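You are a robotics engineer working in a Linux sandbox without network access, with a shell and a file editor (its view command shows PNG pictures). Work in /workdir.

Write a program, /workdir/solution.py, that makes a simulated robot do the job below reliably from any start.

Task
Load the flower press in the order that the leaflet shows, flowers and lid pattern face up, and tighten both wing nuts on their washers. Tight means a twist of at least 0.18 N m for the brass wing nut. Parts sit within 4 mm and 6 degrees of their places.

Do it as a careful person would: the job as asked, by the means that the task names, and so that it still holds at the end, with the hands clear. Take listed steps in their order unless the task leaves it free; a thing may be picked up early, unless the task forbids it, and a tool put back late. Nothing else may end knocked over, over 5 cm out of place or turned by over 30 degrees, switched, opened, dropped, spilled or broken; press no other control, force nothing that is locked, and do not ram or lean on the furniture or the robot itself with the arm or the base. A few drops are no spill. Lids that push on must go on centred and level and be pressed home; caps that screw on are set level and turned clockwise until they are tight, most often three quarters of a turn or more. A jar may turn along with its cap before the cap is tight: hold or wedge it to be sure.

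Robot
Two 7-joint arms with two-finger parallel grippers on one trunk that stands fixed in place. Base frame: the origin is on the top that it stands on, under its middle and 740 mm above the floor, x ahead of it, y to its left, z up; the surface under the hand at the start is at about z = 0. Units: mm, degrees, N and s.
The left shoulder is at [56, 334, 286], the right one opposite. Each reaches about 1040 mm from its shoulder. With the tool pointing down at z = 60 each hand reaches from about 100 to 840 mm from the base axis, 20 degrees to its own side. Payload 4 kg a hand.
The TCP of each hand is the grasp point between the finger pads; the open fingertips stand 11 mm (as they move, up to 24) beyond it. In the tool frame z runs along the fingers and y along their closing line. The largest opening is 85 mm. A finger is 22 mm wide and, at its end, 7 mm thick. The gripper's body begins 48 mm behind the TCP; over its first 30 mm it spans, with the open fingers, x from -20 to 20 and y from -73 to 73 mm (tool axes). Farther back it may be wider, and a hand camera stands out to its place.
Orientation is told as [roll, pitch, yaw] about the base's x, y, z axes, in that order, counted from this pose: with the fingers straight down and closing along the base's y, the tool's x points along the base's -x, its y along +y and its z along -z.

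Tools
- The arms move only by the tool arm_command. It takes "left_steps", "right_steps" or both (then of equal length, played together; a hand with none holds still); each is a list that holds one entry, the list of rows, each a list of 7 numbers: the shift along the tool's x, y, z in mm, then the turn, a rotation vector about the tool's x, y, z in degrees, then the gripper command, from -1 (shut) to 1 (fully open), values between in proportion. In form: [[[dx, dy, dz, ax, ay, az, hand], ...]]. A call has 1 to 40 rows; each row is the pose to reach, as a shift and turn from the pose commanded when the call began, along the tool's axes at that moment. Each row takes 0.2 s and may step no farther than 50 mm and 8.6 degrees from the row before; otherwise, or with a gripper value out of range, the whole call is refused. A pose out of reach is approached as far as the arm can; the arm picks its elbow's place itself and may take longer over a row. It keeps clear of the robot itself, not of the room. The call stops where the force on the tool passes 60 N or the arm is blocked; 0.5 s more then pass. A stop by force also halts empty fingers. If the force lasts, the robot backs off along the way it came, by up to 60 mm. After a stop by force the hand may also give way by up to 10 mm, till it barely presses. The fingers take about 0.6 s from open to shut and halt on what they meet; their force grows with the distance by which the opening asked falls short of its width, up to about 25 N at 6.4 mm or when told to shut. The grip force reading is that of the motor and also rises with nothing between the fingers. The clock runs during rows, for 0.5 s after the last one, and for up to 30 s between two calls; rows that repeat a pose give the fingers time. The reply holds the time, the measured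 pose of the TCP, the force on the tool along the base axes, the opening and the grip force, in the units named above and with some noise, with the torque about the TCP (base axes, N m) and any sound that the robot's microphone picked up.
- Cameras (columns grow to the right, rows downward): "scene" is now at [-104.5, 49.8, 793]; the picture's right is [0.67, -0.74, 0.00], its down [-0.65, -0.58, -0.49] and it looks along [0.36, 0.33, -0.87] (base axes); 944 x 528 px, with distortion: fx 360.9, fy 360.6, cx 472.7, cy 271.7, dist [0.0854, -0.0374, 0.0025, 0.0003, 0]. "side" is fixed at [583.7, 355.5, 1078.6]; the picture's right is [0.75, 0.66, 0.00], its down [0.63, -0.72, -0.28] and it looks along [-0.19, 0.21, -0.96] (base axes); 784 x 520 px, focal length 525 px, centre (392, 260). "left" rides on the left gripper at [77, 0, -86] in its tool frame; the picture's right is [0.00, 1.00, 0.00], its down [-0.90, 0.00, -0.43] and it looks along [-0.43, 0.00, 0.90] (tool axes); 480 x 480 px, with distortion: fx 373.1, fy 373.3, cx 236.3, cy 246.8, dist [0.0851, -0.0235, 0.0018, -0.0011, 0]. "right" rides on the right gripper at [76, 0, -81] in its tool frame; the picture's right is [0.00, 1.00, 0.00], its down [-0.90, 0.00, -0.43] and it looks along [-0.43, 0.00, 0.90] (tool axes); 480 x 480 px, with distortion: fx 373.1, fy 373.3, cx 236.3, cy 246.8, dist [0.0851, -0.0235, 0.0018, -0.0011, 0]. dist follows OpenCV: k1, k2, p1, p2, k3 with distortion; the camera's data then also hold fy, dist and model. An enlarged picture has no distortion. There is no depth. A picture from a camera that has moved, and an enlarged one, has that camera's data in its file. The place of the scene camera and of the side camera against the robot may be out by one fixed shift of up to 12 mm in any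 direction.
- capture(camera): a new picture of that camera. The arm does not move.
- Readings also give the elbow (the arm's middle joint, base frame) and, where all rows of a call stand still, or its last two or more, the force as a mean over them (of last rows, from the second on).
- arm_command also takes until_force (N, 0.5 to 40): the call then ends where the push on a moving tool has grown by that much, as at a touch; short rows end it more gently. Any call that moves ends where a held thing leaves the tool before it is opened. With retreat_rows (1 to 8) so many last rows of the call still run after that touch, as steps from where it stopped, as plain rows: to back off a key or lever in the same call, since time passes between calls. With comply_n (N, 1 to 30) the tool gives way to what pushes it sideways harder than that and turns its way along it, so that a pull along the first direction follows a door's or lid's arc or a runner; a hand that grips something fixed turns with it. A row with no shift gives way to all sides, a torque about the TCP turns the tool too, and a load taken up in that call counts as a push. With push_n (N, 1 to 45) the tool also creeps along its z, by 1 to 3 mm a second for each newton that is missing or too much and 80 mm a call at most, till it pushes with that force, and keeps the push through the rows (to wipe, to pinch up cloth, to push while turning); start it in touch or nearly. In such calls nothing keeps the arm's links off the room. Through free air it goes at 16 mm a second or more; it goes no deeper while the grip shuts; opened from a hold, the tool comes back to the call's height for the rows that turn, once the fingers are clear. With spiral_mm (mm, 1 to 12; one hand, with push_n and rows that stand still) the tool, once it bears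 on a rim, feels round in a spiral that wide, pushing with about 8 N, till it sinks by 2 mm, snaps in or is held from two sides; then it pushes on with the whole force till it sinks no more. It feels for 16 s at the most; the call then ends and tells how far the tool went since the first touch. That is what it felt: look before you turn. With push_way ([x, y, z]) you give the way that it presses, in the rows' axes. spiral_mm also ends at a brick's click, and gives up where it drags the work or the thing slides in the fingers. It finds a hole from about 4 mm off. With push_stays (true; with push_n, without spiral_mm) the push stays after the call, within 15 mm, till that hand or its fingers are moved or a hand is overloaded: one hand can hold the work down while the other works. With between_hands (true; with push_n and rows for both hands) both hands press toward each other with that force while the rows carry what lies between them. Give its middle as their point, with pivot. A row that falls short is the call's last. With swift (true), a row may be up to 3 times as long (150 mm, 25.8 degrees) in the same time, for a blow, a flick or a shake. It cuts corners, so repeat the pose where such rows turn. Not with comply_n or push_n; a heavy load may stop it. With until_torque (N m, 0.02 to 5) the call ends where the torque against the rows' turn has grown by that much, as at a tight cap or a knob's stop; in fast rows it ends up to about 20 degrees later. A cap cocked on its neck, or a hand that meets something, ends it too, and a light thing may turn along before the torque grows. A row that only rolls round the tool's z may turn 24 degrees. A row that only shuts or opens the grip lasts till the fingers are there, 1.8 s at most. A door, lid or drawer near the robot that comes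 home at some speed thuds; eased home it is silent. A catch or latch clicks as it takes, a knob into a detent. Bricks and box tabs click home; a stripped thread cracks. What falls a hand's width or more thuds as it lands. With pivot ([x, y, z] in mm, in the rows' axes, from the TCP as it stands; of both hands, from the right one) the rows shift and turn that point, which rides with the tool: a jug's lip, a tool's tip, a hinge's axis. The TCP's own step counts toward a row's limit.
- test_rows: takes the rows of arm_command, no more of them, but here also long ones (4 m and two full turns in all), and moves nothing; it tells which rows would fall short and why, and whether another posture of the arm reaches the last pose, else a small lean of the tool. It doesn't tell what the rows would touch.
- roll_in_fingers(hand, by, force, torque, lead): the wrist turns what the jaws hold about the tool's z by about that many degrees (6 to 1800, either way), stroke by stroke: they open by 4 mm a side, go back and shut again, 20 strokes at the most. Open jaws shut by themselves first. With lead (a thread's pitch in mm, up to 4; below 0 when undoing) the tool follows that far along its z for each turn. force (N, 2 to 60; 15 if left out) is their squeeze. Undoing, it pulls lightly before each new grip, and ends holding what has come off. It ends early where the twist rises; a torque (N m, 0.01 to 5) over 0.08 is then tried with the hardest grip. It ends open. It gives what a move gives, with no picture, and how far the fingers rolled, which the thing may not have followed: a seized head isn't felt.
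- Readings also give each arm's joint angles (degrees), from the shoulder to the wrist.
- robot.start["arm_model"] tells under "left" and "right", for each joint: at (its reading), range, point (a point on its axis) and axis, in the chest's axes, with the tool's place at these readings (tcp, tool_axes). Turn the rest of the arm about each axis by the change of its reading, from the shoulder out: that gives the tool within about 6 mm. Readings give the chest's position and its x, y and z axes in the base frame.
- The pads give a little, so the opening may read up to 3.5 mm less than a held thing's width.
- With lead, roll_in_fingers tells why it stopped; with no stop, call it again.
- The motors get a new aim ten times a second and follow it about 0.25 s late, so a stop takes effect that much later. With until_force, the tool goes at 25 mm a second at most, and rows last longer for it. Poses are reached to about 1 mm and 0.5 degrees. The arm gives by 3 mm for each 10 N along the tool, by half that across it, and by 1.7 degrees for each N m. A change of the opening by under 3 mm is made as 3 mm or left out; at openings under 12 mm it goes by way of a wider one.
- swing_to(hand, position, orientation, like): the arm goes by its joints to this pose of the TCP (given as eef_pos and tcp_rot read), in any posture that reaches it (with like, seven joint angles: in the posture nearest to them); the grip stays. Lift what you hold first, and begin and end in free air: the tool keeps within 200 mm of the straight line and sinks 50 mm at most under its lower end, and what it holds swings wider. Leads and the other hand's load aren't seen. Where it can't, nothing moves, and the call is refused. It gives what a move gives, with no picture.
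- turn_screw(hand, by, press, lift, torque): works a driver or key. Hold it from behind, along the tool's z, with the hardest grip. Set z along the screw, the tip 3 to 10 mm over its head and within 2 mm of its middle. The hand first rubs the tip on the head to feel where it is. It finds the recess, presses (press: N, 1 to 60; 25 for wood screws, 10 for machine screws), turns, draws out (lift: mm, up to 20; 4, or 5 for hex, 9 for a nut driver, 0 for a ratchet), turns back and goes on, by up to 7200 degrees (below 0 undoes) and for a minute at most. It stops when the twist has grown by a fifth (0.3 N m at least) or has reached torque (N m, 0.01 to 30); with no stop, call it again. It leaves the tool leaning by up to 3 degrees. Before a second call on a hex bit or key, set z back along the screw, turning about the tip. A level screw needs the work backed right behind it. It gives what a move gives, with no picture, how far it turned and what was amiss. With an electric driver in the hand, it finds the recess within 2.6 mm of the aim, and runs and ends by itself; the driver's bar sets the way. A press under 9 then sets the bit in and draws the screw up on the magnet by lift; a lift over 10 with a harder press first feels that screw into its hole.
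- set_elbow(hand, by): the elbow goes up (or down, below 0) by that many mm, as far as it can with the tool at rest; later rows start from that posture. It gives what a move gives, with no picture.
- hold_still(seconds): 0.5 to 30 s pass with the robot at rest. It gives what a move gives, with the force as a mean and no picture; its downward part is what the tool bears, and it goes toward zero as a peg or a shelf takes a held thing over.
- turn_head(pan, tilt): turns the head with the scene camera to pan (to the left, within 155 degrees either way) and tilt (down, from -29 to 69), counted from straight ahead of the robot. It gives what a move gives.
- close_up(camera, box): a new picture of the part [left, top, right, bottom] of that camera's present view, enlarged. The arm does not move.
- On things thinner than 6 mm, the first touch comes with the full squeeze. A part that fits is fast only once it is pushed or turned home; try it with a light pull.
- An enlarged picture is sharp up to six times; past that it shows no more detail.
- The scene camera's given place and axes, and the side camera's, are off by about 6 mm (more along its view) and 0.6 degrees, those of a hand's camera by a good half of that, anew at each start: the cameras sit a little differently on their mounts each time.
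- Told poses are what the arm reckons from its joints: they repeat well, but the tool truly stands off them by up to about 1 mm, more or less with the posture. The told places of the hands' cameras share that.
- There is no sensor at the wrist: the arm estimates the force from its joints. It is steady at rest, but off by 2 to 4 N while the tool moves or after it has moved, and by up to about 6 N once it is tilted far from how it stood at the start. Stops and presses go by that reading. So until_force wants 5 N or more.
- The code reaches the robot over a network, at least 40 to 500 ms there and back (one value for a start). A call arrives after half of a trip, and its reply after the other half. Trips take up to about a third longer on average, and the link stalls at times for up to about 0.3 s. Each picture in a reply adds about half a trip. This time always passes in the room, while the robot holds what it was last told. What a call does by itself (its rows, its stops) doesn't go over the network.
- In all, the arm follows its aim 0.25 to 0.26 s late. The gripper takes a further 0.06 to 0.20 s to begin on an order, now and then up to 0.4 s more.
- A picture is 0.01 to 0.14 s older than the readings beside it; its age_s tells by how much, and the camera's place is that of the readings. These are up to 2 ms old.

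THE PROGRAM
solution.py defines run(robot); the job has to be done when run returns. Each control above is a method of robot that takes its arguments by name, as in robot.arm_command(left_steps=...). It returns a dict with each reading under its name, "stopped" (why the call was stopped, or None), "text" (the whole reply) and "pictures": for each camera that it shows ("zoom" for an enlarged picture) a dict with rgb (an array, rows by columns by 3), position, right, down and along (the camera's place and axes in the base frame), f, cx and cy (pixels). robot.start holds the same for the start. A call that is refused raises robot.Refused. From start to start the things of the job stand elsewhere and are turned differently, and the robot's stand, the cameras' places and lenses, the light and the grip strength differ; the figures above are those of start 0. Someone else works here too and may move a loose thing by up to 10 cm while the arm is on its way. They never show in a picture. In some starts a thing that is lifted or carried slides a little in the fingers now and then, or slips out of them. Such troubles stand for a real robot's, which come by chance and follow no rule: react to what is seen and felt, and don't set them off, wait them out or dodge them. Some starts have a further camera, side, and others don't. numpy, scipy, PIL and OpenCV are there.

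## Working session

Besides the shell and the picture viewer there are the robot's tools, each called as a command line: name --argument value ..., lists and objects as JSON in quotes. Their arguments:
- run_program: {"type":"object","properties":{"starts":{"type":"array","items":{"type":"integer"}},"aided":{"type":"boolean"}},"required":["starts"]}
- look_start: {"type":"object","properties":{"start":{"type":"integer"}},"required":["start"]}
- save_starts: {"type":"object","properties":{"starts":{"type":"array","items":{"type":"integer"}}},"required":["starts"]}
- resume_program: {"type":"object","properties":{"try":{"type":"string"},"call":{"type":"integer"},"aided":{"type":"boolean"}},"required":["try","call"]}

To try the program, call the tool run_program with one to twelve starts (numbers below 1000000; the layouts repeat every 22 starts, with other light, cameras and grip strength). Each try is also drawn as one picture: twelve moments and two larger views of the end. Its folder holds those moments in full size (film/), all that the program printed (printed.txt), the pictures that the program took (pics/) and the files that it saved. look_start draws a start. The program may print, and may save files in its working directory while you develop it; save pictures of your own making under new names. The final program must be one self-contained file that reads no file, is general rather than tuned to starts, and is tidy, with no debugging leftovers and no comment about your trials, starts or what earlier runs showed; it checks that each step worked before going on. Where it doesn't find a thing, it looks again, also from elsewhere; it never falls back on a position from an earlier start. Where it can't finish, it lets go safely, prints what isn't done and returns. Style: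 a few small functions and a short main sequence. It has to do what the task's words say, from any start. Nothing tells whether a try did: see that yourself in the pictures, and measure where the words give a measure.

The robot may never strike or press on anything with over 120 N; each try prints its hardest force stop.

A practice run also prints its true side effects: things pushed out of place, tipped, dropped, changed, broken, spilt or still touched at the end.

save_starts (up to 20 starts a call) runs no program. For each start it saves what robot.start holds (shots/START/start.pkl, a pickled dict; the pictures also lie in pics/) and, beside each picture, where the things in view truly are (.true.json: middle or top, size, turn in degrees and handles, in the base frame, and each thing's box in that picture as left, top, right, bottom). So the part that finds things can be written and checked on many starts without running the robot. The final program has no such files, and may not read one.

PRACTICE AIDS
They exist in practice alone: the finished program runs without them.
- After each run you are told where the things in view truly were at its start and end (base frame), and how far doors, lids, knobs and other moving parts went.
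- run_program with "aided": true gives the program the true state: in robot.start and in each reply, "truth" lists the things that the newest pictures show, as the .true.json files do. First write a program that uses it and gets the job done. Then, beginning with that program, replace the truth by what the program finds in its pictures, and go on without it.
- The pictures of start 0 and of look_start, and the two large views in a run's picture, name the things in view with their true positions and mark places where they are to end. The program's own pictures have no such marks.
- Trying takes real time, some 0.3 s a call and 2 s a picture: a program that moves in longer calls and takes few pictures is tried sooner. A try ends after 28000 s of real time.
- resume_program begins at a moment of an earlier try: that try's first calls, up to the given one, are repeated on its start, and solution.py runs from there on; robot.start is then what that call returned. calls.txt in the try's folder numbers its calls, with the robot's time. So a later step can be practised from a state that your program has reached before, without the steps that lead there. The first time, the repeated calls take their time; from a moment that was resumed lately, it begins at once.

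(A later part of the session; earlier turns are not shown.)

```bash
cd /workdir; cat src/e_layers.py
```

```text
# Loading the layers

OPENING = WIDTH + 14
ROUND_LAYER = gripper_points(WIDTH, OPENING)


def edge_grip(layer, thickness, lean, flip, shift):
    """The tool's pose that holds a layer by its long edges, this far from their middle."""
    dip = max(thickness + 1.5, 6.3) - 6 * abs(np.sin(np.radians(lean)))
    return layer @ Pose([shift, 0, -dip], attitude(flip, lean)) @ Pose([0, 0, -finger_length(WIDTH)])


def best_grip(bench, layer, thickness):
    """How well the arm can take a layer and bring it to the press, and with which lean, flip and shift."""
    hand, seat = bench.hand, bench.press + UP * (bench.top + thickness)

    def ease(grip):
        return min(hand.ease(grip), hand.ease(grip.lifted_to(max(grip.place[2], 105))))

    def worth(lean, flip, shift):
        grip = edge_grip(layer, thickness, lean, flip, shift)
        at_press = max(ease(edge_grip(seat, thickness, lean, flip + 90 - 90 * way, shift * way)) for way in (-1, 1))
        cramp = np.clip(bench.intrusion(grip.at(ROUND_LAYER)) - 3.5, 0, 8)
        return (min(ease(grip), at_press, 16) + ease(grip) / 1000 - abs(lean) / 10 - abs(shift) / 3
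                - 8 * cramp - 30 * bench.missed_with(grip))

    choices = [(lean, flip, shift) for lean in range(-36, 37, 6) for flip in (0, 180) for shift in range(-60, 61, 20)]
    return max((worth(*choice), choice) for choice in choices)


def is_seated(bench, board, top):
    """Whether a board lies in line with the press, and no higher than this."""
    in_line = board.gap_to(bench.press) < 6 and abs(wrap(board.yaw - bench.press.yaw, 180)) < 5
    return in_line and board.tilt < 3 and board.place[2] < bench.press.place[2] + top + 2.2


def strayness(bench, kind, layer):
    """How unlike those on the racks a layer lies."""
    return min(abs(layer.place[2] - RACK - THICKNESS[kind]) + layer.tilt, 8) + 8 * (bench.clearance(layer.at(FACE)) < 13)


def is_face_down(bench, kind, shown, layer):
    """Whether what shows of a board off the bolts is the underside of a layer of this kind."""
    return kind != shown == UNDERSIDE[kind] and layer.support > 0.75 and layer.gap_to(bench.press) > 12


def fallen_layer(bench, kind):
    """The layer that has left the fingers, as it shows from several sides, with the last picture; None if it does not."""
    spot, views, rough = np.append(bench.left_at[:2], RACK + 8), [], []
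    for _ in range(4):
        views.append(bench.look_at(spot, 380, views))
        rough += leaning_boards(views[-1], spot)
        seen = layers_in(views[-2:], rough * (len(views) > 1))
        boards = [pose for shown, pose in seen if shown == kind and not is_seated(bench, pose, BASE)]
        boards = boards or [pose for shown, pose in seen if is_face_down(bench, kind, shown, pose)]
        save(views[-1], 'fallen', spot=spot, kind=kind, top=bench.top, press=_pl(bench.press), boards=[_pl(b) for b in boards], n=len(views))
        layer = max(boards, default=None,
                    key=lambda pose: strayness(bench, kind, pose) - pose.gap_to(Pose(spot)) / 30 + 30 * pose.support)
        if layer and strayness(bench, kind, layer) > 5:
            break
    else:
        layer = board_on_edge(views, spot, bench.top, THICKNESS[kind]) or layer
    log('fallen', layer and ps(bench.press.inverse() @ layer), layer and round(layer.support, 2), len(boards), len(views))
    return layer, views[-1]


def best_shove(bench, view, layer):
    """Where the shut fingers come down behind a layer's edge, and the shift that brings it out onto the bare table."""
    hand, level = bench.hand, Pose(layer.place, spin(layer.yaw)).lifted_to(max(layer.at(OUTLINE)[:, 2].min() - 5, 0))
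    clutter, area = view.clutter(layer.at(block([-91, 91], [-30, 30], [0, -5]))), level.at(FACE)

    def worth(shove):
        start, shift = shove
        swept = np.vstack([area + shift, start.at(block([-10, 0, 10], [-7, 0, 7], [finger_length(0)]))])
        cramp = max(bench.intrusion((start + shift * k).at(gripper_points(0, 0))) for k in (0, 0.5, 1))
        jam = bench.intrusion(area + shift + UP * 3) - bench.intrusion(area + UP * 3)
        return (min(hand.ease(start), hand.ease(start + shift), 8) * 5 + min(bench.clearance(level.place + shift), 80)
                + (level + shift).gap_to(bench.press) / 5 - view.pixels(view.project(swept), clutter).sum()
                - 200 * (cramp > 1) - 100 * (jam > 3) - 60 * bench.missed_with(start))

    pushes = [((101 * way, across), (-65 * way, 0)) for way in (-1, 1) for across in (0, -15, 15)]
    pushes += [((along, 40 * way), (0, -45 * way)) for way in (-1, 1) for along in (0, -35, 35, -75, 75)]
    shoves = [(level @ Pose([*behind, abs(lean) / 5], attitude(bearing(shift) + flip, lean)) @ Pose([0, 0, -finger_length(0)]),
               level.axes[:, :2] @ shift) for behind, shift in pushes for flip in (-90, 90) for lean in (0, 15, -15, 30, -30)]
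    return max(shoves, key=worth)


def shove_layer(bench, view, layer):
    """Push a layer gently along the table with the fingers shut."""
    hand, (start, shift) = bench.hand, best_shove(bench, view, layer)
    log('shove', ps(bench.press.inverse() @ start), shift @ bench.press.axes)
    bench.misses, bench.left_at = [start], layer.place + shift / 2
    hand.grip(0)
    hand.travel(start + UP * 30)
    if hand.feel(hand.trimmed(start)):
        hand.move(hand.aim + UP)
    say(hand, 'behind it')
    hand.feel(hand.aim + shift, 10)
    say(hand, 'shoved')
    hand.move(hand.aim + (UP * 50 - shift / 8), step=10)
    hand.grip(OPENING)
    with contextlib.suppress(Trouble):
        bench.find_press()


def face_of(bench, kind, layer):
    """That side of a steep layer which is to lie uppermost, as a look from before its upper side shows."""
    hand, sides = bench.hand, [layer, layer @ Pose(-UP * THICKNESS[kind], turn([180, 0, 0]))]
    upper, lower = sorted(sides, key=lambda side: side.tilt)
    ways = [attitude(bearing(-upper.axes[:, 2]) + yaw, lean) for lean in (-20, -10, 0) for yaw in (0, 20, -20)]
    hand.travel(hand.easiest((hand.stance(upper.place, way, 280) for way in ways), 8))
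    return lower if kind != kind_of(hand.look(), upper) == UNDERSIDE[kind] else upper


def lay_down(bench, layer, thickness):
    """Take a steep layer by the faces of its upper edge, and let it tip over face up at its place on the rack."""
    hand, layer = bench.hand, layer.turned(UP * 180 * (layer.axes[2, 1] < 0))
    edge = Pose([0, WIDTH / 2 - 15, -thickness / 2], turn([-90, 0, 0]))
    holds = [edge @ Pose(0 * UP, attitude(flip, lean)) @ Pose([0, 0, -finger_length(thickness)])
             for lean in (0, 15, -15, 30, -30) for flip in (0, 180)]
    slopes = [bench.slot.turned(UP * flip) @ Pose([0, -WIDTH / 2, 2], turn([roll, 0, 0])) @ Pose([0, WIDTH / 2, thickness])
              for roll in (50, 65) for flip in (0, 180)]
    hold, slope = max(((hold, slope) for hold in holds for slope in slopes),
                      key=lambda pair: min(bench.merit(layer @ pair[0]), bench.merit(pair[1] @ pair[0]), 8))
    log('lay down', ps(layer), bench.merit(layer @ hold), bench.merit(slope @ hold))
    hand.grip(thickness + 20)
    hand.travel(layer @ hold @ Pose([0, 0, -40]))
    bench.pinch(layer, block([-90, 90], [-29, 29], [0, -thickness]), layer @ hold, thickness, 5)
    hand.travel(slope @ hold + UP * 20)
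    hand.feel(slope @ hold)
    say(hand, 'on slope')
    bench.release(thickness + 24)
    hand.move(hand.aim @ Pose([0, 0, -50]), step=10)
    hand.grip(OPENING)


def turn_over(bench, thickness):
    """Lay the held layer across the stack, take its end with the hand leaning, swing it past upright and let it tip over."""
    def worth(tool):
        cramp = np.clip(bench.intrusion(tool.at(ROUND_LAYER)) - 3.5, 0, 8)
        return min(bench.merit(tool), hand.ease(tool.lifted_to(260))) - 8 * cramp - 30 * bench.missed_with(tool)

    def best(layers, hold):
        return max(((worth(layer @ hold), layer) for layer in layers), key=lambda pair: pair[0])

    bench.find_press()
    hand, across = bench.hand, [bench.press.turned(UP * (side + yaw)) for yaw in (0, 20, -20, 40, -40) for side in (90, 270)]
    rests = [way @ Pose([22, 0, bench.top + thickness]) for way in across]
    stands = [way @ Pose([LENGTH / 2, 0, 8], turn([0, slope - 180, 0])) @ Pose([LENGTH / 2, 0, 0])
              for slope in (60, 72) for way in across]
    holds = [Pose([64, 0, -1 - thickness / 2], attitude(0, lean)) @ Pose([0, 0, -finger_length(WIDTH)]) for lean in (52, 45, 60)]
    hold = max(holds, key=lambda hold: min(best(rests, hold)[0], best(stands, hold)[0]))
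    (first, rest), (second, stand) = best(rests, hold), best(stands, hold)
    log('turn over', ps(bench.press.inverse() @ rest), ps(bench.press.inverse() @ stand), ps(hold), first, second)
    expect(min(first, second) > -20, 'the arm cannot turn the layer over here')
    put = max((rest.turned(UP * flip) @ bench.held.inverse() for flip in (0, 180)), key=worth)
    hand.travel(put + UP * 15)
    hand.feel(put)
    say(hand, 'across')
    bench.release(OPENING)
    hand.travel(rest @ hold @ Pose([0, 0, -40]))
    bench.pinch(rest, bench.load, rest @ hold, WIDTH, 4)
    hand.travel(stand @ hold + UP * 15, 260)
    hand.feel(stand @ hold)
    say(hand, 'stands')
    bench.release(OPENING)


def freed_layer(bench, kind):
    """The fallen layer, lying clear of the stack's sides and so that the fingers get round it; None if it does not show."""
    for _ in range(5):
        layer, view = fallen_layer(bench, kind)
        if not layer or is_seated(bench, layer, bench.top + THICKNESS[kind]):
            break
        if layer.tilt > (70 if bench.clearance(layer.place) else 45):
            lay_down(bench, face_of(bench, kind, layer), THICKNESS[kind])
            continue
        bench.left_at, outline = layer.place, layer.at(block(range(-88, 89, 4), [-27, 0, 27], [0]))
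        grip = edge_grip(layer, THICKNESS[kind], *best_grip(bench, layer, THICKNESS[kind])[1])
        stuck = bench.intrusion(grip.at(ROUND_LAYER)) > 6 or len(bench.misses) > 2
        rubs = any(point[2] < bench.top - 2 and bench.clearance(point) < 4 for point in outline)
        log('cramp', round(bench.intrusion(grip.at(ROUND_LAYER)), 1), len(bench.misses), rubs)
        if (stuck or rubs) and bench.make_room(outline):
            continue
        if not stuck:
            break
        shove_layer(bench, view, layer)
    return layer


def racked_layer(bench, kind):
    """The loose layer of this kind that is easiest to take."""
    def found(view):
        bench.take_in(view)
        return kind in dict(bench.layers)

    if kind not in dict(bench.layers):
        bench.survey(found)
    return max((pose for k, pose in bench.layers if k == kind), key=lambda pose: best_grip(bench, pose, THICKNESS[kind]))


def take_layer(bench, kind, fallen):
    """Measure the fallen layer, or else one from the racks, and take it up by its long edges; tell whether it is face up."""
    hand, thickness, last = bench.hand, THICKNESS[kind], fallen or racked_layer(bench, kind)
    bench.layers = [(k, known) for k, known in bench.layers if k != kind or known.gap_to(last) > 25]
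    bench.slot = bench.slot if fallen else Pose(last.place, spin(last.yaw)).lifted_to(RACK)
    _, choice = best_grip(bench, last, thickness)
    hand.travel(edge_grip(last, thickness, *choice) @ Pose([0, 0, -110]))
    view = hand.look()
    layer = refine([view], LAYER, last, (8, 8, 6, 0, 0, 4), 9)
    layer = refine([view], LAYER, layer, (2, 2, 3, 2, 2, 1), 2, 0.5)
    shown = kind_of(view, layer)
    log('layer', kind, ps(layer), shown, choice)
    face_up = shown == kind and layer.support > 0.7 and (fallen or has_holes(view, layer))
    if not (face_up or fallen and is_face_down(bench, kind, shown, layer)):
        save(view, 'layerbad', guess=_pl(last))
        bench.take_in(view)
        raise Trouble(f'the {kind} layer is not where it was')
    if bench.left_at is None and strayness(bench, kind, layer) > 7.9:
        bench.left_at = layer.place
        raise Trouble(f'the {kind} layer does not lie on a rack')
    level, corners = Pose(layer.place, spin(layer.yaw)), block([-90, 90], [-29, 29], [0, -thickness])
    layer = layer if layer.tilt > 2 else level
    lifted = level.lifted_to(layer.at(corners)[:, 2].max() + 14)
    bench.pinch(layer, corners, edge_grip(layer, thickness, *choice), WIDTH, thickness - 1, lifted)
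    check_layer(bench)
    return shown == kind


def check_layer(bench):
    """Measure how the layer sits in the fingers; tell the picture."""
    view, slab = bench.hand.look(), np.vstack([OUTLINE, OUTLINE + UP * bench.load[:, 2].min()])
    bench.measure_held(view, Shape(LAYER.lines, [slab]), (5, 1.5, 3, 1.5, 4, 1.5), 0.4)
    return view


def thread_layer(bench, thickness):
    """Lower the held layer over both bolts and let it go on the stack."""
    hand = bench.hand

    def tool_at(height, flip):
        return bench.press @ Pose([0, 0, height + thickness], spin(flip)) @ bench.held.inverse()

    bench.find_press()
    flip = max((0, 180), key=lambda flip: min(hand.ease(tool_at(z, flip)) for z in (bench.top, BOLT_TOP + 15)))
    hand.travel(tool_at(BOLT_TOP + 15, flip))
    check_layer(bench)
    hand.sink(tool_at(BOLT_TOP + 2, flip))
    entered = hand.trimmed(tool_at(BOLT_TOP - thickness - 7, flip))
    touched = hand.feel(entered) and hand.feel(entered)
    say(hand, 'entered')
    view = check_layer(bench)
    layer = bench.press.inverse() @ view.tool @ bench.held
    log('through', ps(layer)[:-11])
    holes = layer.at(block([-HOLE, HOLE], [0], [-thickness]))
    expect(not touched and holes[:, 2].max() < BOLT_TOP - 2.5, 'the layer caught on a bolt')
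    near = max(bench.bolt(-1), bench.bolt(1), key=lambda tip: -norm(view.project(tip.place) - [240, 225]))
    tip = bolt_tip(hand, view, near, 3.0)
    log('tip', (tip.place - near.place) @ bench.press.axes, round(tip.support, 2))
    expect(tip.support > 0.6, 'the bolts have not come through the layer')
    fingertips = bench.held.inverse().at(block([-11, 11], [0], [finger_length(WIDTH)]))
    seat = tool_at(bench.top + 0.7 - min(fingertips[:, 2].min() + thickness, 0), flip)
    hand.feel(hand.trimmed(seat))
    say(hand, 'down')
    expect(bench.holds() and hand.now.place[2] < seat.place[2] + 3, 'the layer does not go down to the stack')
    bench.release(OPENING)


def is_on_top(bench, kind):
    """Whether a layer of this kind lies face up on the stack, as seen from close by or else from elsewhere."""
    def shows(view):
        top = bench.press + UP * (bench.top + THICKNESS[kind])
        log('ON?', kind, kind_of(view, top), is_covered(view, top))
        return kind_of(view, top) == kind and not is_covered(view, top)

    view = bench.find_press()
    return shows(view) or shows(bench.look_at(bench.press.place + UP * bench.top, 330, [view]))


def load_layer(bench, kind):
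    """Put a layer on the stack and see that it lies there face up."""
    thickness = THICKNESS[kind]
    bench.hand.grip(OPENING)
    fallen = bench.left_at is not None and freed_layer(bench, kind)
    if not (fallen and is_seated(bench, fallen, bench.top + thickness)):
        if not take_layer(bench, kind, fallen):
            turn_over(bench, thickness)
            raise Trouble(f'the {kind} layer lay face down')
        thread_layer(bench, thickness)
    expect(is_on_top(bench, kind), 'the layer does not lie on the stack')
    bench.top += thickness
```

```bash
cd /workdir; cp old/final_run060.py solution.py; cat src/d_bench.py; cat dev/t94.py; cat dev/t82.py
```

```text
# Keeping track of the work

class Bench:
    """What is known of the work, and the looks that keep it up to date."""

    def __init__(self, hand):
        self.hand, self.press, self.top = hand, None, BASE
        self.layers, self.stacks, self.misses = [], [], []
        self.deck, self.posts = Pose([-999, 0, DECK]), {end: (9, BOLT_TOP + 2) for _, end in ENDS}
        self.held, self.load, self.way_back, self.left_at, self.slot = None, None, None, None, None

    @property
    def lidded(self):
        return self.top > BASE + sum(THICKNESS[kind] for kind in LEAFLET_ORDER[:-1]) + 1

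    def bolt(self, end, height=BOLT_TOP):
        return self.press @ Pose([end * HOLE, 0, height])

    def clearance(self, points):
        """How far the nearest of these points stays beside the press."""
        return norm(np.maximum(np.abs(self.press.inverse().at(points))[..., :2] - [LENGTH / 2, WIDTH / 2], 0), axis=-1).min()

    def intrusion(self, points):
        """How deep the worst of these points goes into the table, the washers' block, the press or what stands on it."""
        x, y, _ = np.abs(self.deck.inverse().at(points)).T
        rib_or_peg = (np.abs(x - 25) < 5) | (np.hypot(x - 71, y) < 5)
        heights = np.where(rib_or_peg, RIB, DECK) * (x < DECK_LENGTH / 2) * (y < DECK_WIDTH / 2)
        x, y, _ = self.press.inverse().at(points).T
        heights[(np.abs(x) < LENGTH / 2 + 2) & (np.abs(y) < WIDTH / 2 + 2)] = self.top
        for end, (radius, height) in self.posts.items():
            heights[np.hypot(x - end * HOLE, y) < radius] = height
        return (heights - points[:, 2]).max()

    def missed_with(self, grip):
        """How often a grip like this has failed."""
        return sum(grip.gap_to(miss) < 25 and abs(grip.axes[:, 1] @ miss.axes[:, 1]) > 0.8 for miss in self.misses)

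    def merit(self, pose):
        """How well a pose suits the arm and keeps wrist and camera off the leaflet, which stands behind the washers' block."""
        behind = -(self.deck.inverse() @ pose).at([[0, 0, 0], [0, 0, -WRIST], self.hand.camera.place])[:, 1]
        return min(self.hand.ease(pose), 12) - max(behind.max() - behind[0] - 20, 0) / 12 - max(behind.max() - 90, 0)

    def look(self):
        view = self.hand.look()
        if self.held:
            view.hide((view.tool @ self.held).at(self.load))
        return view

    def look_at(self, point, distance, earlier=()):
        """Look down at a point with little turning of the hand, but not from behind the press or as in earlier pictures."""
        hand, yaw = self.hand, angles_of(self.hand.aim.axes)[0]
        turns = sorted(((k, lean) for k in range(-180, 180, 20) for lean in (10, 0, 22, -12, 35)),
                       key=lambda angles: abs(angles[0]) + 5 * abs(angles[1] - 8))

        def worth(stance):
            sight = (stance.at(hand.camera.place) - point) / distance
            known = any(norm(sight - (view.eye - point) / norm(view.eye - point)) < 0.25 for view in earlier)
            hidden = self.press and 0 < self.clearance(point) < 40 and self.clearance(point + 40 * sight) < self.clearance(point)
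            return min(hand.ease(stance), 20) - 30 * known - 15 * bool(hidden)

        stance = max((hand.stance(point, attitude(yaw + k, lean), distance) for k, lean in turns), key=worth)
        hand.travel(stance, stance.place[2])
        return self.look()

    def take_in(self, view):
        """Note the loose layers that a picture shows, and the boards that may be the press."""
        for pose in boards_in(view, BASE) + (boards_in(view, self.top) if self.top > BASE + 10 else []):
            shaft, whole, holed = bolt(BOLT_TOP - self.top), pose.support > 0.86, has_holes(view, pose)
            tips = [pose @ Pose([x, 0, BOLT_TOP - self.top]) for x in (-HOLE, HOLE)]
            shafts = np.mean([refine([view], shaft, tip, (1, 1, 0, 0, 0, 0), 1.5, 0.7).support for tip in tips])
            log('  board', kind_of(view, pose), ps(pose), round(shafts, 2), holed)
            self.layers = [(kind, known) for kind, known in self.layers if known.gap_to(pose) > 25 or not whole]
            if whole and holed and not (self.press and self.press.gap_to(pose) < 4):
                self.layers.append((kind_of(view, pose), pose))
            likely = whole and not holed or self.press and self.press.gap_to(pose) < 130
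            if abs(pose.place[2] - self.top) < 15 and (shafts > (0.35 if likely else 0.65) or self.lidded):
                self.stacks.append(Pose([*pose.place[:2], 0], spin(pose.yaw), shafts))

    def survey(self, found, near=None):
        """Look over the arm's side of the table, first round a likely place, until the thing is found."""
        expect(not self.held, 'the press is not where it was')
        hand = self.hand
        spots = [hand.shoulder * [1, 1, 0] + spin(hand.sign * angle) @ [radius, 0, 15]
                 for angle, radius in ((25, 520), (55, 300), (-5, 520), (45, 680), (80, 450), (15, 720), (20, 280))]
        for spot, distance in ([] if near is None else [(near, 420)]) + [(spot, 480) for spot in spots]:
            result = found(self.look_at(spot, distance))
            if result:
                return result
        raise Trouble('not all that is needed can be seen')

    def press_in(self, view, guess):
        """The press near this pose, by its bolts or, once that is on, by its lid; None if it is not there."""
        if self.lidded:
            poses = [guess @ Pose(UP * self.top, spin(yaw)) for yaw in range(-14, 15, 2)]
            lid = locate(view, LID, poses, 30, 1.0, (2, 2, 0, 0, 0, 2))
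            log('top', ps(lid))
            return lid + UP * -self.top if lid.support > 0.75 else None
        press, board = self.hand.mount.any() and bolts_in(self.hand, view, guess), Pose(UP)
        if press:
            return press
        for shift in ((0, 0, 0), (0, 12, 0), (0, -12, 0), (14, 0, 0), (-14, 0, 0)):
            if board.support < 0.88:
                fit = refine([view], BOARD, guess @ Pose(shift + UP * self.top), (8, 8, 6, 0, 0, 3), 10, 0.8)
                board = max(board, fit, key=lambda pose: pose.support)
        log('top', ps(board))
        guess = board.lifted_to(board.place[2] - BASE if self.top == BASE else 0)
        return bolts_in(self.hand, view, guess) if board.support > 0.6 else None

    def measure_press(self, guess):
        """Look at the press past both sides of the fingers, and of the layer in them; tell the picture if it is there."""
        hand, yaw = self.hand, 90 * np.sign(wrap(angles_of(self.hand.aim.axes)[0] - guess.yaw) + 1e-6)
        for back in [Pose([-30, 0, -80])] + [Pose([22, 0, -70])] * bool(self.held):
            hand.travel(hand.clear(hand.easiest(guess @ Pose(UP * BOLT_TOP, attitude(yaw + flip)) @ back for flip in (0, 180))))
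            view = self.look()
            press = self.press_in(view, guess)
            if press:
                break
        else:
            return None
        turned_round = self.press and abs(wrap(press.yaw - self.press.yaw)) > 90
        self.press = press.turned(UP * 180) if turned_round else press
        self.layers = [(kind, known) for kind, known in self.layers if known.gap_to(press) > 4]
        return view

    def find_press(self):
        """Measure the press where it was, or search for it; tell the last picture of it."""
        def found(view):
            self.stacks = []
            self.take_in(view)
            guesses = sorted(self.stacks, key=lambda pose: -pose.support)
            return next(filter(None, map(self.measure_press, guesses)), None)

        return self.press and self.measure_press(self.press) or self.survey(found, self.press and self.press.place)

    def calibrate(self):
        """Find how the camera sits on its mount by looking at the bolts from several sides."""
        self.find_press()
        hand, views, goals = self.hand, [], []
        stances = [self.press @ Pose(UP * BOLT_TOP, attitude(yaw, lean)) @ Pose([0, 0, -back]) for yaw, lean, back in
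                   ((0, 0, 50), (0, -15, 130), (90, 20, 110), (180, 0, 50), (180, 15, 130), (270, -10, 110))]
        ends = block([-HOLE, HOLE], [0], [BOLT_TOP])
        for stance in sorted((pose for pose in stances if hand.ease(pose) > 0), key=lambda pose: hand.wrist_angles(pose)[1]):
            hand.travel(stance)
            view = hand.look()
            press = self.press_in(view, self.press)
            if press:
                views.append(view)
                goals.append(view.project(press.at(ends)))
        expect(len(views) > 3, 'the press is not where it was')

        def misfit(values):
            points = Pose([*values[6:8], 0], spin(values[8])).at(ends)
            for view in views:
                view.correct(values[:6])
            errors = [(view.project(points) - goal).ravel() * 2 for view, goal in zip(views, goals)]
            return np.concatenate(errors + [values[:6] / [3, 3, 3, 0.5, 0.5, 0.5]])

        fit = optimize.least_squares(misfit, [*hand.mount, *self.press.place[:2], self.press.yaw], loss='soft_l1')
        log('mount', fit.x, 'misfit', np.abs(fit.fun).mean(), np.abs(fit.fun).max(), len(views))
        expect(np.abs(fit.fun).max() < 6, 'the press has moved between the looks')
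        hand.mount, self.press, self.layers = fit.x[:6], Pose([*fit.x[6:8], 0], spin(fit.x[8])), []

    def pinch(self, thing, corners, grip, width, slack, lifted=None, gaps=(0,)):
        """Close the open fingers on a thing and lift it a little; they may bear on something this far above the grip."""
        hand = self.hand
        tips = grip.at(block([-11, 11], [-width / 2, width / 2], [finger_length(width)]))
        grip = grip + UP * np.clip(self.intrusion(tips) - 1.8, 0, 6)
        self.misses.append(grip)
        expect(not hand.move(grip @ Pose([0, 0, -22]), until_force=15), 'the hand met something on its way to the part')
        if hand.feel(hand.trimmed(grip)):
            say(hand, 'touched')
            expect(hand.now.place[2] - grip.place[2] < slack, 'the fingers met something beside the part')
            hand.move(hand.aim + UP * (finger_length(width) - finger_length(hand.gap)) / 5)
        say(hand, 'at grip')
        for gap in gaps:
            hand.grip(gap)
        say(hand, 'gripped')
        self.held, self.load, self.way_back = hand.now.inverse() @ thing, corners, hand.aim + UP
        hand.burden = self.held.at(corners)
        expect(self.holds(), 'the fingers closed on nothing')
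        hand.move(lifted @ self.held.inverse() if lifted else hand.aim + UP * 14, step=7)
        expect(self.holds(), 'the part has slipped out of the fingers')
        self.misses.pop()

    def holds(self):
        return self.hand.burden.any() and self.hand.gap > self.hand.aim_gap + 2

    def make_room(self, points):
        """Drag the press by a bare bolt away from these points beside it, if there is bare table for it; tell whether it was."""
        if not 0 < self.clearance(points.mean(0)) or self.clearance(points) > 30:
            return False
        hand, view, opening = self.hand, self.look_at(self.press.place, 420), self.hand.aim_gap
        clutter = view.clutter(self.press.at(block([-91, 91], [-30, 30], [0, self.top])))
        ground = self.press.at(block(range(-96, 97, 4), range(-36, 37, 4), [2]))
        grips = [self.bolt(end, BOLT_TOP - 9.5) @ Pose([0, 0, finger_length(6)], attitude(yaw))
                 for end, (radius, _) in self.posts.items() if radius < 10 for yaw in range(0, 360, 90)]

        def worth(shift):
            crowding = view.pixels(view.project(ground + shift), clutter).sum() - view.pixels(view.project(ground), clutter).sum()
            return min(self.clearance(points - shift), 42) - max(crowding, 0) / 6 - norm(shift) / 10

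        shifts = (spin(yaw) @ self.press.axes[:, 0] * way for yaw in range(0, 360, 15) for way in range(20, 90, 15))
        shift = max(shifts, key=worth)
        log('room', shift @ self.press.axes, round(worth(shift)), round(self.clearance(points)), round(self.clearance(points - shift)))
        if worth(shift) < self.clearance(points) + 5:
            return False
        middle = Pose(points.mean(0))
        grip = max(grips, key=lambda grip: min(self.merit(grip), self.merit(grip + shift)) - grip.gap_to(middle) / 100)
        hand.grip(20)
        hand.travel(grip + UP * 20)
        if not hand.feel(grip):
            hand.grip(0)
            say(hand, 'on bolt')
            hand.feel(grip + shift, 12)
            say(hand, 'dragged')
            self.press, self.misses = self.press + (hand.aim.place - grip.place) * [1, 1, 0], []
            hand.grip(20)
        hand.move(hand.aim + UP * 30)
        hand.grip(opening)
        return bool(self.find_press())

    def measure_held(self, view, shape, freedom, grain):
        """Find how the held thing sits in the fingers, allowing for a slide or a swing about their closing line."""
        expect(self.holds(), 'the part has slipped out of the fingers')
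        pads, best = Pose([0, 0, finger_length(self.hand.gap) - 4]), Pose(UP)
        wide = [(26, slide, pitch) for slide in (0, 20, -20) for pitch in (0, 7, -7, 15, -15, 25, -25)]
        for reach, slide, pitch in [(6, 0, 0)] + wide:
            guess = view.tool @ pads @ Pose([slide * grain, 0, 0], turn([0, pitch, 0])) @ pads.inverse() @ self.held
            pose = refine([view], shape, guess, freedom, reach * grain, 1.5 * grain)
            pose = refine([view], shape, pose, np.array(freedom) / 2, 4 * grain, grain)
            best = max(best, pose, key=lambda fit: fit.support * (fit.seen > 0.2))
            if best.support > 0.85:
                break
        log('held', ps(self.held.inverse() @ view.tool.inverse() @ best)[:-11], round(best.support, 2), round(best.seen, 2), self.hand.gap, reach, slide, pitch)
        if best.support <= 0.85:
            save(view, 'heldbad', guess=_pl(view.tool @ self.held))
        expect(best.support > 0.7, 'the part sits badly in the fingers')
        self.held = view.tool.inverse() @ best

    def release(self, gap):
        self.hand.grip(gap)
        self.hand.burden = NOTHING
        if self.held:
            self.held, self.left_at = None, (self.hand.now @ self.held).place

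    def recover(self):
        """Put back what the fingers hold, rise clear of the work, and then look for the press anew."""
        hand, handled = self.hand, self.held
        with contextlib.suppress(Trouble, hand.robot.Refused):
            if self.holds():
                hand.travel(self.way_back + UP * 30)
                hand.feel(self.way_back)
        self.release(hand.gap + 12 if hand.aim_gap < 20 else hand.aim_gap)
        hand.move(hand.aim.lifted_to(max(hand.aim.place[2], 140)))
        if handled:
            self.find_press()
exec(open('/workdir/dev/t82.py').read().split("if __name__")[0])
from pics import pics
run='062_start21'
b=bench_of(run); h=b.hand; d=ckd(run,'left8'); b.top=d['bench']['top'][1]; b.press=Pose([402.12,587.79,0],spin(2.22)); b.deck=upp(d['bench']['deck'][1]); h.mount=np.array(d['mount'])
print('deck',ps(b.deck))
f=pics(run,574,576,('capture',))[0]; v=pic(run,os.path.basename(f)[:-4],68,d)
layer=b.press@Pose([0.51,-32.86,34.63],attitude(90.34,-21.22,1.22)@DOWNWARD)
w,c=best_grip(b,layer,3); print(w,c)
goal=edge_grip(layer,3,*c)@Pose([0,0,-110]); print('from',v.tool.place,angles_of(v.tool.axes),'to',goal.place,angles_of(goal.axes),b.merit(goal))
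h.aim=v.tool; h.burden=NOTHING; h.joints=np.array([0,30,0,90,0,60,-h.sign*h.wrist_angles(v.tool)[1]])
start,over=h.clear(h.aim),h.clear(goal)
for k,r in enumerate(h.crossing(start,over)):
    wr,el=h.limbs(r)
    print(k+1,r.place.round(),angles_of(r.axes).round(),'wrist',wr.round(),'cam',r.at(h.camera.place).round(),round(h.ease(r)),round(b.merit(r)))
exec(open('/workdir/dev/ld.py').read())
def bench_of(run):
    d=ckd(run,'left4'); d0=ckd(run,'left13'); h=Hand.__new__(Hand); h.sign=1 if d['side']=='left' else -1; h.shoulder=np.array(d['shoulder']); h.camera=upp(d['camera'])
    b=Bench(h); b.press=upp(d0['bench']['press'][1]); b.deck=upp(d['bench']['deck'][1]); b.top=20.4; return b
if __name__=='__main__':
  for r in sorted(glob.glob('/workdir/runs/04[34]_start*'),key=lambda r:int(r.split('start')[1])%22):
    run=os.path.basename(r)
    if not os.path.exists(r+'/ck_left4.txt'): continue
    b=bench_of(run); yaws=[c+d for c in (90,270) for d in (0,20,-20,40,-40)]
    def hold(a): return Pose([68,0,-12],attitude(0,a))@Pose([0,0,-finger_length(WIDTH)])
    def m(p): return min(b.merit(p),b.hand.ease(p.lifted_to(max(260,p.place[2]))))
    line=f'{int(run.split("start")[1])%22:3d} {b.hand.sign:2d} yaw {b.press.yaw:5.0f} d{b.deck.place[0]>-900} |'
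    for a in (38,45,52,60):
        pick=max((m(b.press@Pose(UP*23,spin(y))@hold(a)),y) for y in yaws); line+=f' a{a}: {pick[0]:4.0f}@{pick[1]:3d}'
        for i in (72,60):
            put=max((m(b.press@Pose(0*UP,spin(y))@Pose([88,0,8],turn([0,i-180,0]))@Pose([88,0,0])@hold(a)),y) for y in yaws); line+=f' {put[0]:4.0f}'
        line+=' |'
    print(line)
```

```bash
cd /workdir; cat src/f_small.py src/g_washers.py src/z_main.py
```

```text
# Seeing the washers and the wing nuts

WASHER_WIDTH, WASHER_THICKNESS = 20.0, 2.0
RIM = ring(WASHER_WIDTH / 2, UP * WASHER_THICKNESS, 48)
WASHER_CORNERS = np.vstack([RIM, RIM * [1, 1, 0]])
WASHER = Shape([RIM, ring(3.4, UP * WASHER_THICKNESS)], [WASHER_CORNERS], pitch=0.5)
DECK_TOP = Shape([rounded(DECK_LENGTH, DECK_WIDTH)], pitch=2.0)

SPAN, HUB_HEIGHT, LEAD_IN, PITCH = 34.0, 10.0, 4.0, 1.0
WING = np.array([(x, y, z) for x, z in ((4.8, 1.7), (12, 4.5), (16.5, 10), (17, 14.9), (15, 18), (11, 18), (4.8, 9))
                 for y in (-1.7, 1.7)])
HUB = np.vstack([ring(6.95, count=36), ring(6, UP * HUB_HEIGHT, 36)])
NUT = Shape([ring(6, UP * HUB_HEIGHT), ring(3.25, UP * HUB_HEIGHT)], [HUB, WING, WING * [-1, 1, 1]], pitch=0.5)
NUT_CORNERS = np.vstack(NUT.solids)
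NUT_MIDDLE = UP * 9
HOVER = Pose([0, 0, -56])
CRAMPED = -20.0


def washer_spots(view):
    """Places where the picture shows a ring of a washer's size, taken to lie as high as the washers' ribs."""
    spots = seek(view, WASHER, [Pose(view.middle(RIB))], 330, 1.0)
    return [spot.place for spot in spots if spot.support > 0.35][:6]


def washer_in(view, point, radius=8.0):
    """The steel washer that lies level or tipped near this point of a surface; its pose is that of its underside."""
    level = locate(view, WASHER, [Pose(point)], radius, 0.4, (2, 2, 0, 0, 0, 0))
    if level.support:
        level = refine([view], WASHER, level, (1, 1, 0, 0, 0, 0), 0.4, 0.2)
    if level.support > 0.75:
        return level
    poses = [Pose(view.slid(point, point[2] + tilt / 6), turn(spin(yaw) @ [tilt, 0, 0]))
             for yaw in range(0, 360, 45) for tilt in (22, 40)]
    tipped = locate(view, WASHER, poses, radius, 0.4, (2, 2, 0, 12, 12, 0))
    tipped = refine([view], WASHER, tipped, (1, 1, 0, 12, 12, 0), 0.8, 0.2) if tipped.support else tipped
    return tipped if tipped.support > level.support + 0.08 else level


def brass_spots(view):
    """The middles of nut-sized patches of brass colour, the largest first, taken to lie on the table."""
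    centre = view.middle(7)
    x, y, colours, shows = view.plan(Pose(centre), [min(norm(centre - view.eye), 400)] * 2)
    red, green, blue = np.moveaxis(np.log(colours + 6), -1, 0)
    brass = shows & (green - blue > 0.5) & (green - blue > 1.2 * (red - green))
    labels, _ = ndimage.label(ndimage.binary_dilation(brass, iterations=4))
    sizes = np.bincount(labels[brass], minlength=1)
    return [centre + [x[labels == k].mean(), y[labels == k].mean(), 0] for k in np.argsort(-sizes) if 12 < sizes[k] < 900][:8]


def nut_in(view, point, radius=14.0, known=None):
    """The wing nut near this point, lying or standing either way up; its pose is that of its seating face."""
    rough = [known] if known else []
    for tilt, count in ((95, 2), (117, 1), (0, 1), (180, 1)):
        poses = [Pose(point, spin(yaw) @ turn([tilt, 0, 0])) @ Pose(-NUT_MIDDLE)
                 for yaw in np.arange(30) * (12 if tilt % 180 else 6)]
        found = seek(view, NUT, poses, radius + 9 * (tilt > 0), 0.5)[:count]
        rough += found + [pose.turned([-18, 0, 0]) for pose in found[:1] if tilt == 95]
    fits = [refine([view], NUT, pose, (4, 4, 4, 6, 6, 6), 2.5, 0.4) for pose in rough]
    fits = [refine([view], NUT, pose, (4, 4, 4, 6, 6, 6), 1.0, 0.25) for pose in fits + rough if pose.support > 0.4]
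    fits = [pose for pose in fits if abs(pose.at(NUT_MIDDLE)[2] - point[2]) < 18]
    return max(fits + [Pose(point)], key=lambda pose: pose.support * min(pose.seen + 0.4, 1))


def note_deck(bench, view):
    """Note where the washers' block stands, its y axis pointing away from the leaflet; tell whether all of it shows."""
    for rough in find_rectangles(view, DECK, DECK_LENGTH, DECK_WIDTH)[:4]:
        deck = refine([view], DECK_TOP, rough, (4, 4, 0, 0, 0, 3), 5, 0.8)
        if deck.support > 0.93 and deck.seen > 0.9:
            bench.deck = deck.turned(UP * 180 * (deck.inverse().at(bench.press.place)[1] < 0))
            log('deck', ps(deck))
            return True
    return False


def resting_place(bench, view, spot, height=0.0):
    """The point on a spot's line of sight that lies this far over the lid, a rib, the washers' block or the table."""
    places = (view.slid(spot, level + height) for level in (bench.top, RIB, DECK, 0))
    return next(place for place in places if bench.intrusion(place[None] - UP * height) > -0.1)


def find_part(bench, end, spots_in, part_in, middle, half):
    """Search for a washer or nut for this bolt; tell its pose and the last picture of it.

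    It has to show at one place from two sides, which its likeness on the leaflet does not."""
    def part_at(view, spot):
        place = resting_place(bench, view, spot, middle[2] * 0.7)
        return part_in(bench.hand.enlarge(view, place, half), place)

    def found(view):
        note_deck(bench, view)
        part = Pose(UP)
        for spot in sorted(spots_in(view), key=bench.clearance):
            if part.support < 0.7 and bench.bolt(-end).gap_to(Pose(view.slid(spot, bench.top + middle[2]))) > 15:
                part = max(part, part_at(view, spot), key=lambda pose: pose.support)
        if part.support < 0.55:
            return None
        view = bench.look_at(part.at(middle), 450, [view])
        note_deck(bench, view)
        again = part_at(view, part.at(middle))
        return (again, view) if again.support > 0.72 and again.gap_to(part) < 11 and again.place[2] < BOLT_TOP + 15 else None

    return bench.survey(found, bench.press.place if bench.left_at is None else np.append(bench.left_at[:2], 10))


def close_look(bench, point, half):
    """An enlarged picture round a point, less what the press hides of it."""
    close = bench.hand.enlarge(bench.hand.look(), point, half)
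    if 0 < bench.clearance(point) < 45:
        along = np.clip(bench.press.inverse().at(point)[0] + np.array([-45, 45]), -89, 89)
        close.hide(bench.press.at(block(along, [-28, 28], [BASE, bench.top + 1])))
    return close


def grip_worth(bench, grip, width, middle, play):
    """How well a grip suits the arm, clears the work within some play, has the part in sight and differs from failed ones."""
    cramp = max(bench.intrusion(grip.at(gripper_points(width, width + 14))) - play, 0)
    hidden = bench.intrusion(np.linspace(middle, (grip @ HOVER).at(bench.hand.camera.place), 30)) > 3
    return bench.merit(grip) - 8 * cramp - 25 * hidden - 14 * bench.missed_with(grip)


def check_part(bench, shape):
    """Measure how a washer or a nut sits in the fingers; tell the picture."""
    view = bench.hand.look()
    close = bench.hand.enlarge(view, (view.tool @ bench.held).at(bench.load.mean(0)), 23)
    bench.measure_held(close, shape, (2, 2, 2, 5, 5, 5), 0.18)
    return view


def put_on_bolt(bench, end, shape, depth):
    """Lower the held washer or nut over a bolt, to this far under its tip, and let it go."""
    hand = bench.hand
    tip, axes = bench.bolt(end), spin((hand.aim @ bench.held).yaw)

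    def tool_at(height):
        return Pose(tip.place + UP * height, axes) @ bench.held.inverse()

    axes = max((spin(yaw) @ axes for yaw in sorted(range(-180, 180, 30), key=abs)),
               key=lambda turned: bench.merit(Pose(tip.place, turned) @ bench.held.inverse()))
    for nudge in (0, 0, 0.9, -0.9):
        yaw, lean, _ = angles_of(tool_at(0).axes)
        hand.travel(tool_at(28) + spin(yaw)[:, 0] * lean / 1.8)
        view = check_part(bench, shape)
        tip = bolt_tip(hand, view, bench.bolt(end), 4.0)
        log('tip', tip.place - bench.bolt(end).place, round(tip.support, 2))
        if tip.support < 0.6:
            bench.find_press()
            tip = bench.bolt(end)
            continue
        tip = tip + hand.aim.axes[:, 0] * nudge
        hand.sink(tool_at(2))
        hand.feel(hand.trimmed(tool_at(-depth)), 6)
        say(hand, 'lowered')
        check_part(bench, shape)
        part = hand.now @ bench.held
        log('part', part.place - tip.place, round(part.tilt, 1))
        if part.place[2] < tip.place[2] - 2 and part.gap_to(tip) < 2:
            return bench.release(hand.gap + 12)
    raise Trouble('the part does not go over the bolt')


# Fitting the washers

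def rim_grip(washer, yaw, lean):
    """A grip on a washer's rim: upright and well under it, or leaning, so that the fingertips' corners get down to it."""
    corner = [-1.5, 0, -1.8 - 2.2 * (washer.tilt > 10)] if lean else [11, 0, -4]
    return Pose(washer.place, spin(yaw)) @ Pose(corner, attitude(0, lean)) @ Pose([11, 0, -finger_length(WASHER_WIDTH)])


def best_rim_grip(bench, washer, nuts):
    """The worth, yaw and lean of the plainest grip: upright only across the rib under a washer, and along a level diameter."""
    def worth(yaw, lean):
        grip = rim_grip(washer, yaw, lean)
        points = grip.at(gripper_points(WASHER_WIDTH, WASHER_WIDTH + 12))
        crowding = sum(max(21 - norm(points - nut, axis=1).min(), 0) for nut in nuts)
        return grip_worth(bench, grip, WASHER_WIDTH, washer.at(UP * 2), 2) - 5 * crowding - lean / 2

    tipped = washer.tilt > 10
    yaws = bearing(washer.axes[:, 2]) + np.array([0, 180]) if tipped else bench.deck.yaw + np.arange(0, 360, 15)
    choices = [(yaw, lean) for yaw in yaws for lean in (32, 46, 61)]
    choices += [(bench.deck.yaw + across, 0) for across in (90, 270) if not tipped and abs(washer.place[2] - RIB) < 1]
    return max((worth(*choice), *choice) for choice in choices)


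def take_washer(bench, end):
    """Find a washer, measure it from close by and take it by its rim."""
    bench.hand.grip(WASHER_WIDTH + 12)
    washer, view = find_part(bench, end, washer_spots, washer_in, UP * 0, 22)
    nuts = brass_spots(view)
    if best_rim_grip(bench, washer, nuts)[0] < CRAMPED:
        bench.make_room(washer.at(RIM))
    for _ in range(2):
        _, yaw, lean = best_rim_grip(bench, washer, nuts)
        bench.hand.travel(rim_grip(washer, yaw, lean) @ HOVER)
        close = close_look(bench, washer.place, 22)
        washer = washer_in(close, resting_place(bench, close, washer.place), 10)
        log('washer', ps(washer), 'grip', round(_), round(wrap(yaw - bench.deck.yaw)), lean, 'on deck', bench.deck.inverse().at(washer.place))
        expect(washer.support > 0.7, 'the washer is not where it was')
        if np.allclose(best_rim_grip(bench, washer, nuts)[1:], (yaw, lean), atol=8):
            break
    bench.pinch(washer, WASHER_CORNERS, rim_grip(washer, yaw, lean), WASHER_WIDTH, 3.5, gaps=(22, 19, 16) if lean else (0,))


def fit_washer(bench, end):
    """Put a washer on a bolt and see that it lies flat on the lid."""
    if bench.left_at is None or not washer_is_on(bench, end):
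        take_washer(bench, end)
        check_part(bench, WASHER)
        put_on_bolt(bench, end, WASHER, BOLT_TOP - bench.top - 5)
        expect(washer_is_on(bench, end), 'the washer does not lie round the bolt')


def washer_is_on(bench, end):
    """Whether a washer lies flat on the lid round this bolt."""
    view = bench.find_press()
    seat = bench.bolt(end, bench.top)
    washer = washer_in(bench.hand.enlarge(view, seat.place, 18), seat.place, 4)
    log('WASHER ON?', washer.place - seat.place, round(washer.support, 2))
    return washer.support > 0.6 and washer.tilt < 10 and norm(washer.place - seat.place) < 3


# The job

def achieve(bench, step, tries):
    """Try a step until it works, letting go safely whenever it does not; tell whether it has."""
    bench.left_at, bench.misses = None, []
    for _ in range(tries):
        try:
            step()
            return True
        except (Trouble, bench.hand.robot.Refused) as trouble:
            print(f'Trying again: {trouble}.')
            log('TROUBLE', trouble, bench.hand.reply['time'], bench.hand.reply['stopped'])
            with contextlib.suppress(Trouble, bench.hand.robot.Refused):
                bench.recover()
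    return False


def get_bearings(bench):
    """Find the press and how the camera sits, and look round for the washers' block."""
    bench.calibrate()
    views = []
    for _ in range(3):
        views.append(bench.look_at(bench.press.place, 520, views))
        if note_deck(bench, views[-1]):
            break


def steps_of_job(bench):
    """The name of each step, the step, and how many tries it may have."""
    steps = [('find the press', partial(get_bearings, bench), 5)]
    steps += [(f'load layer {k + 1} ({kind})', partial(load_layer, bench, kind), 9) for k, kind in enumerate(LEAFLET_ORDER)]
    steps += [(f'fit the {name} washer', partial(fit_washer, bench, end), 9) for name, end in ENDS]
    for name, end in ENDS:
        steps += [(f'set on the {name} wing nut', partial(fit_nut, bench, end), 12),
                  (f'tighten the {name} wing nut', partial(tighten_nut, bench, end), 4)]
    return steps


def run(robot):
    side = 'left' if robot.start['pictures']['scene']['along'][1] > 0 else 'right'
    bench = Bench(Hand(robot, side))
    steps = steps_of_job(bench)
    while steps and achieve(bench, *steps[0][1:]):
        log('DONE', steps[0][0], bench.hand.reply['time'])
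        steps.pop(0)
        ck(bench, f'left{len(steps)}')
    with contextlib.suppress(Trouble, robot.Refused):
        bench.hand.move(bench.hand.aim.lifted_to(max(bench.hand.aim.place[2], 220)))
    print('Not done: ' + '; '.join(step[0] for step in steps) if steps else 'The press is loaded and both wing nuts are tight.')
```

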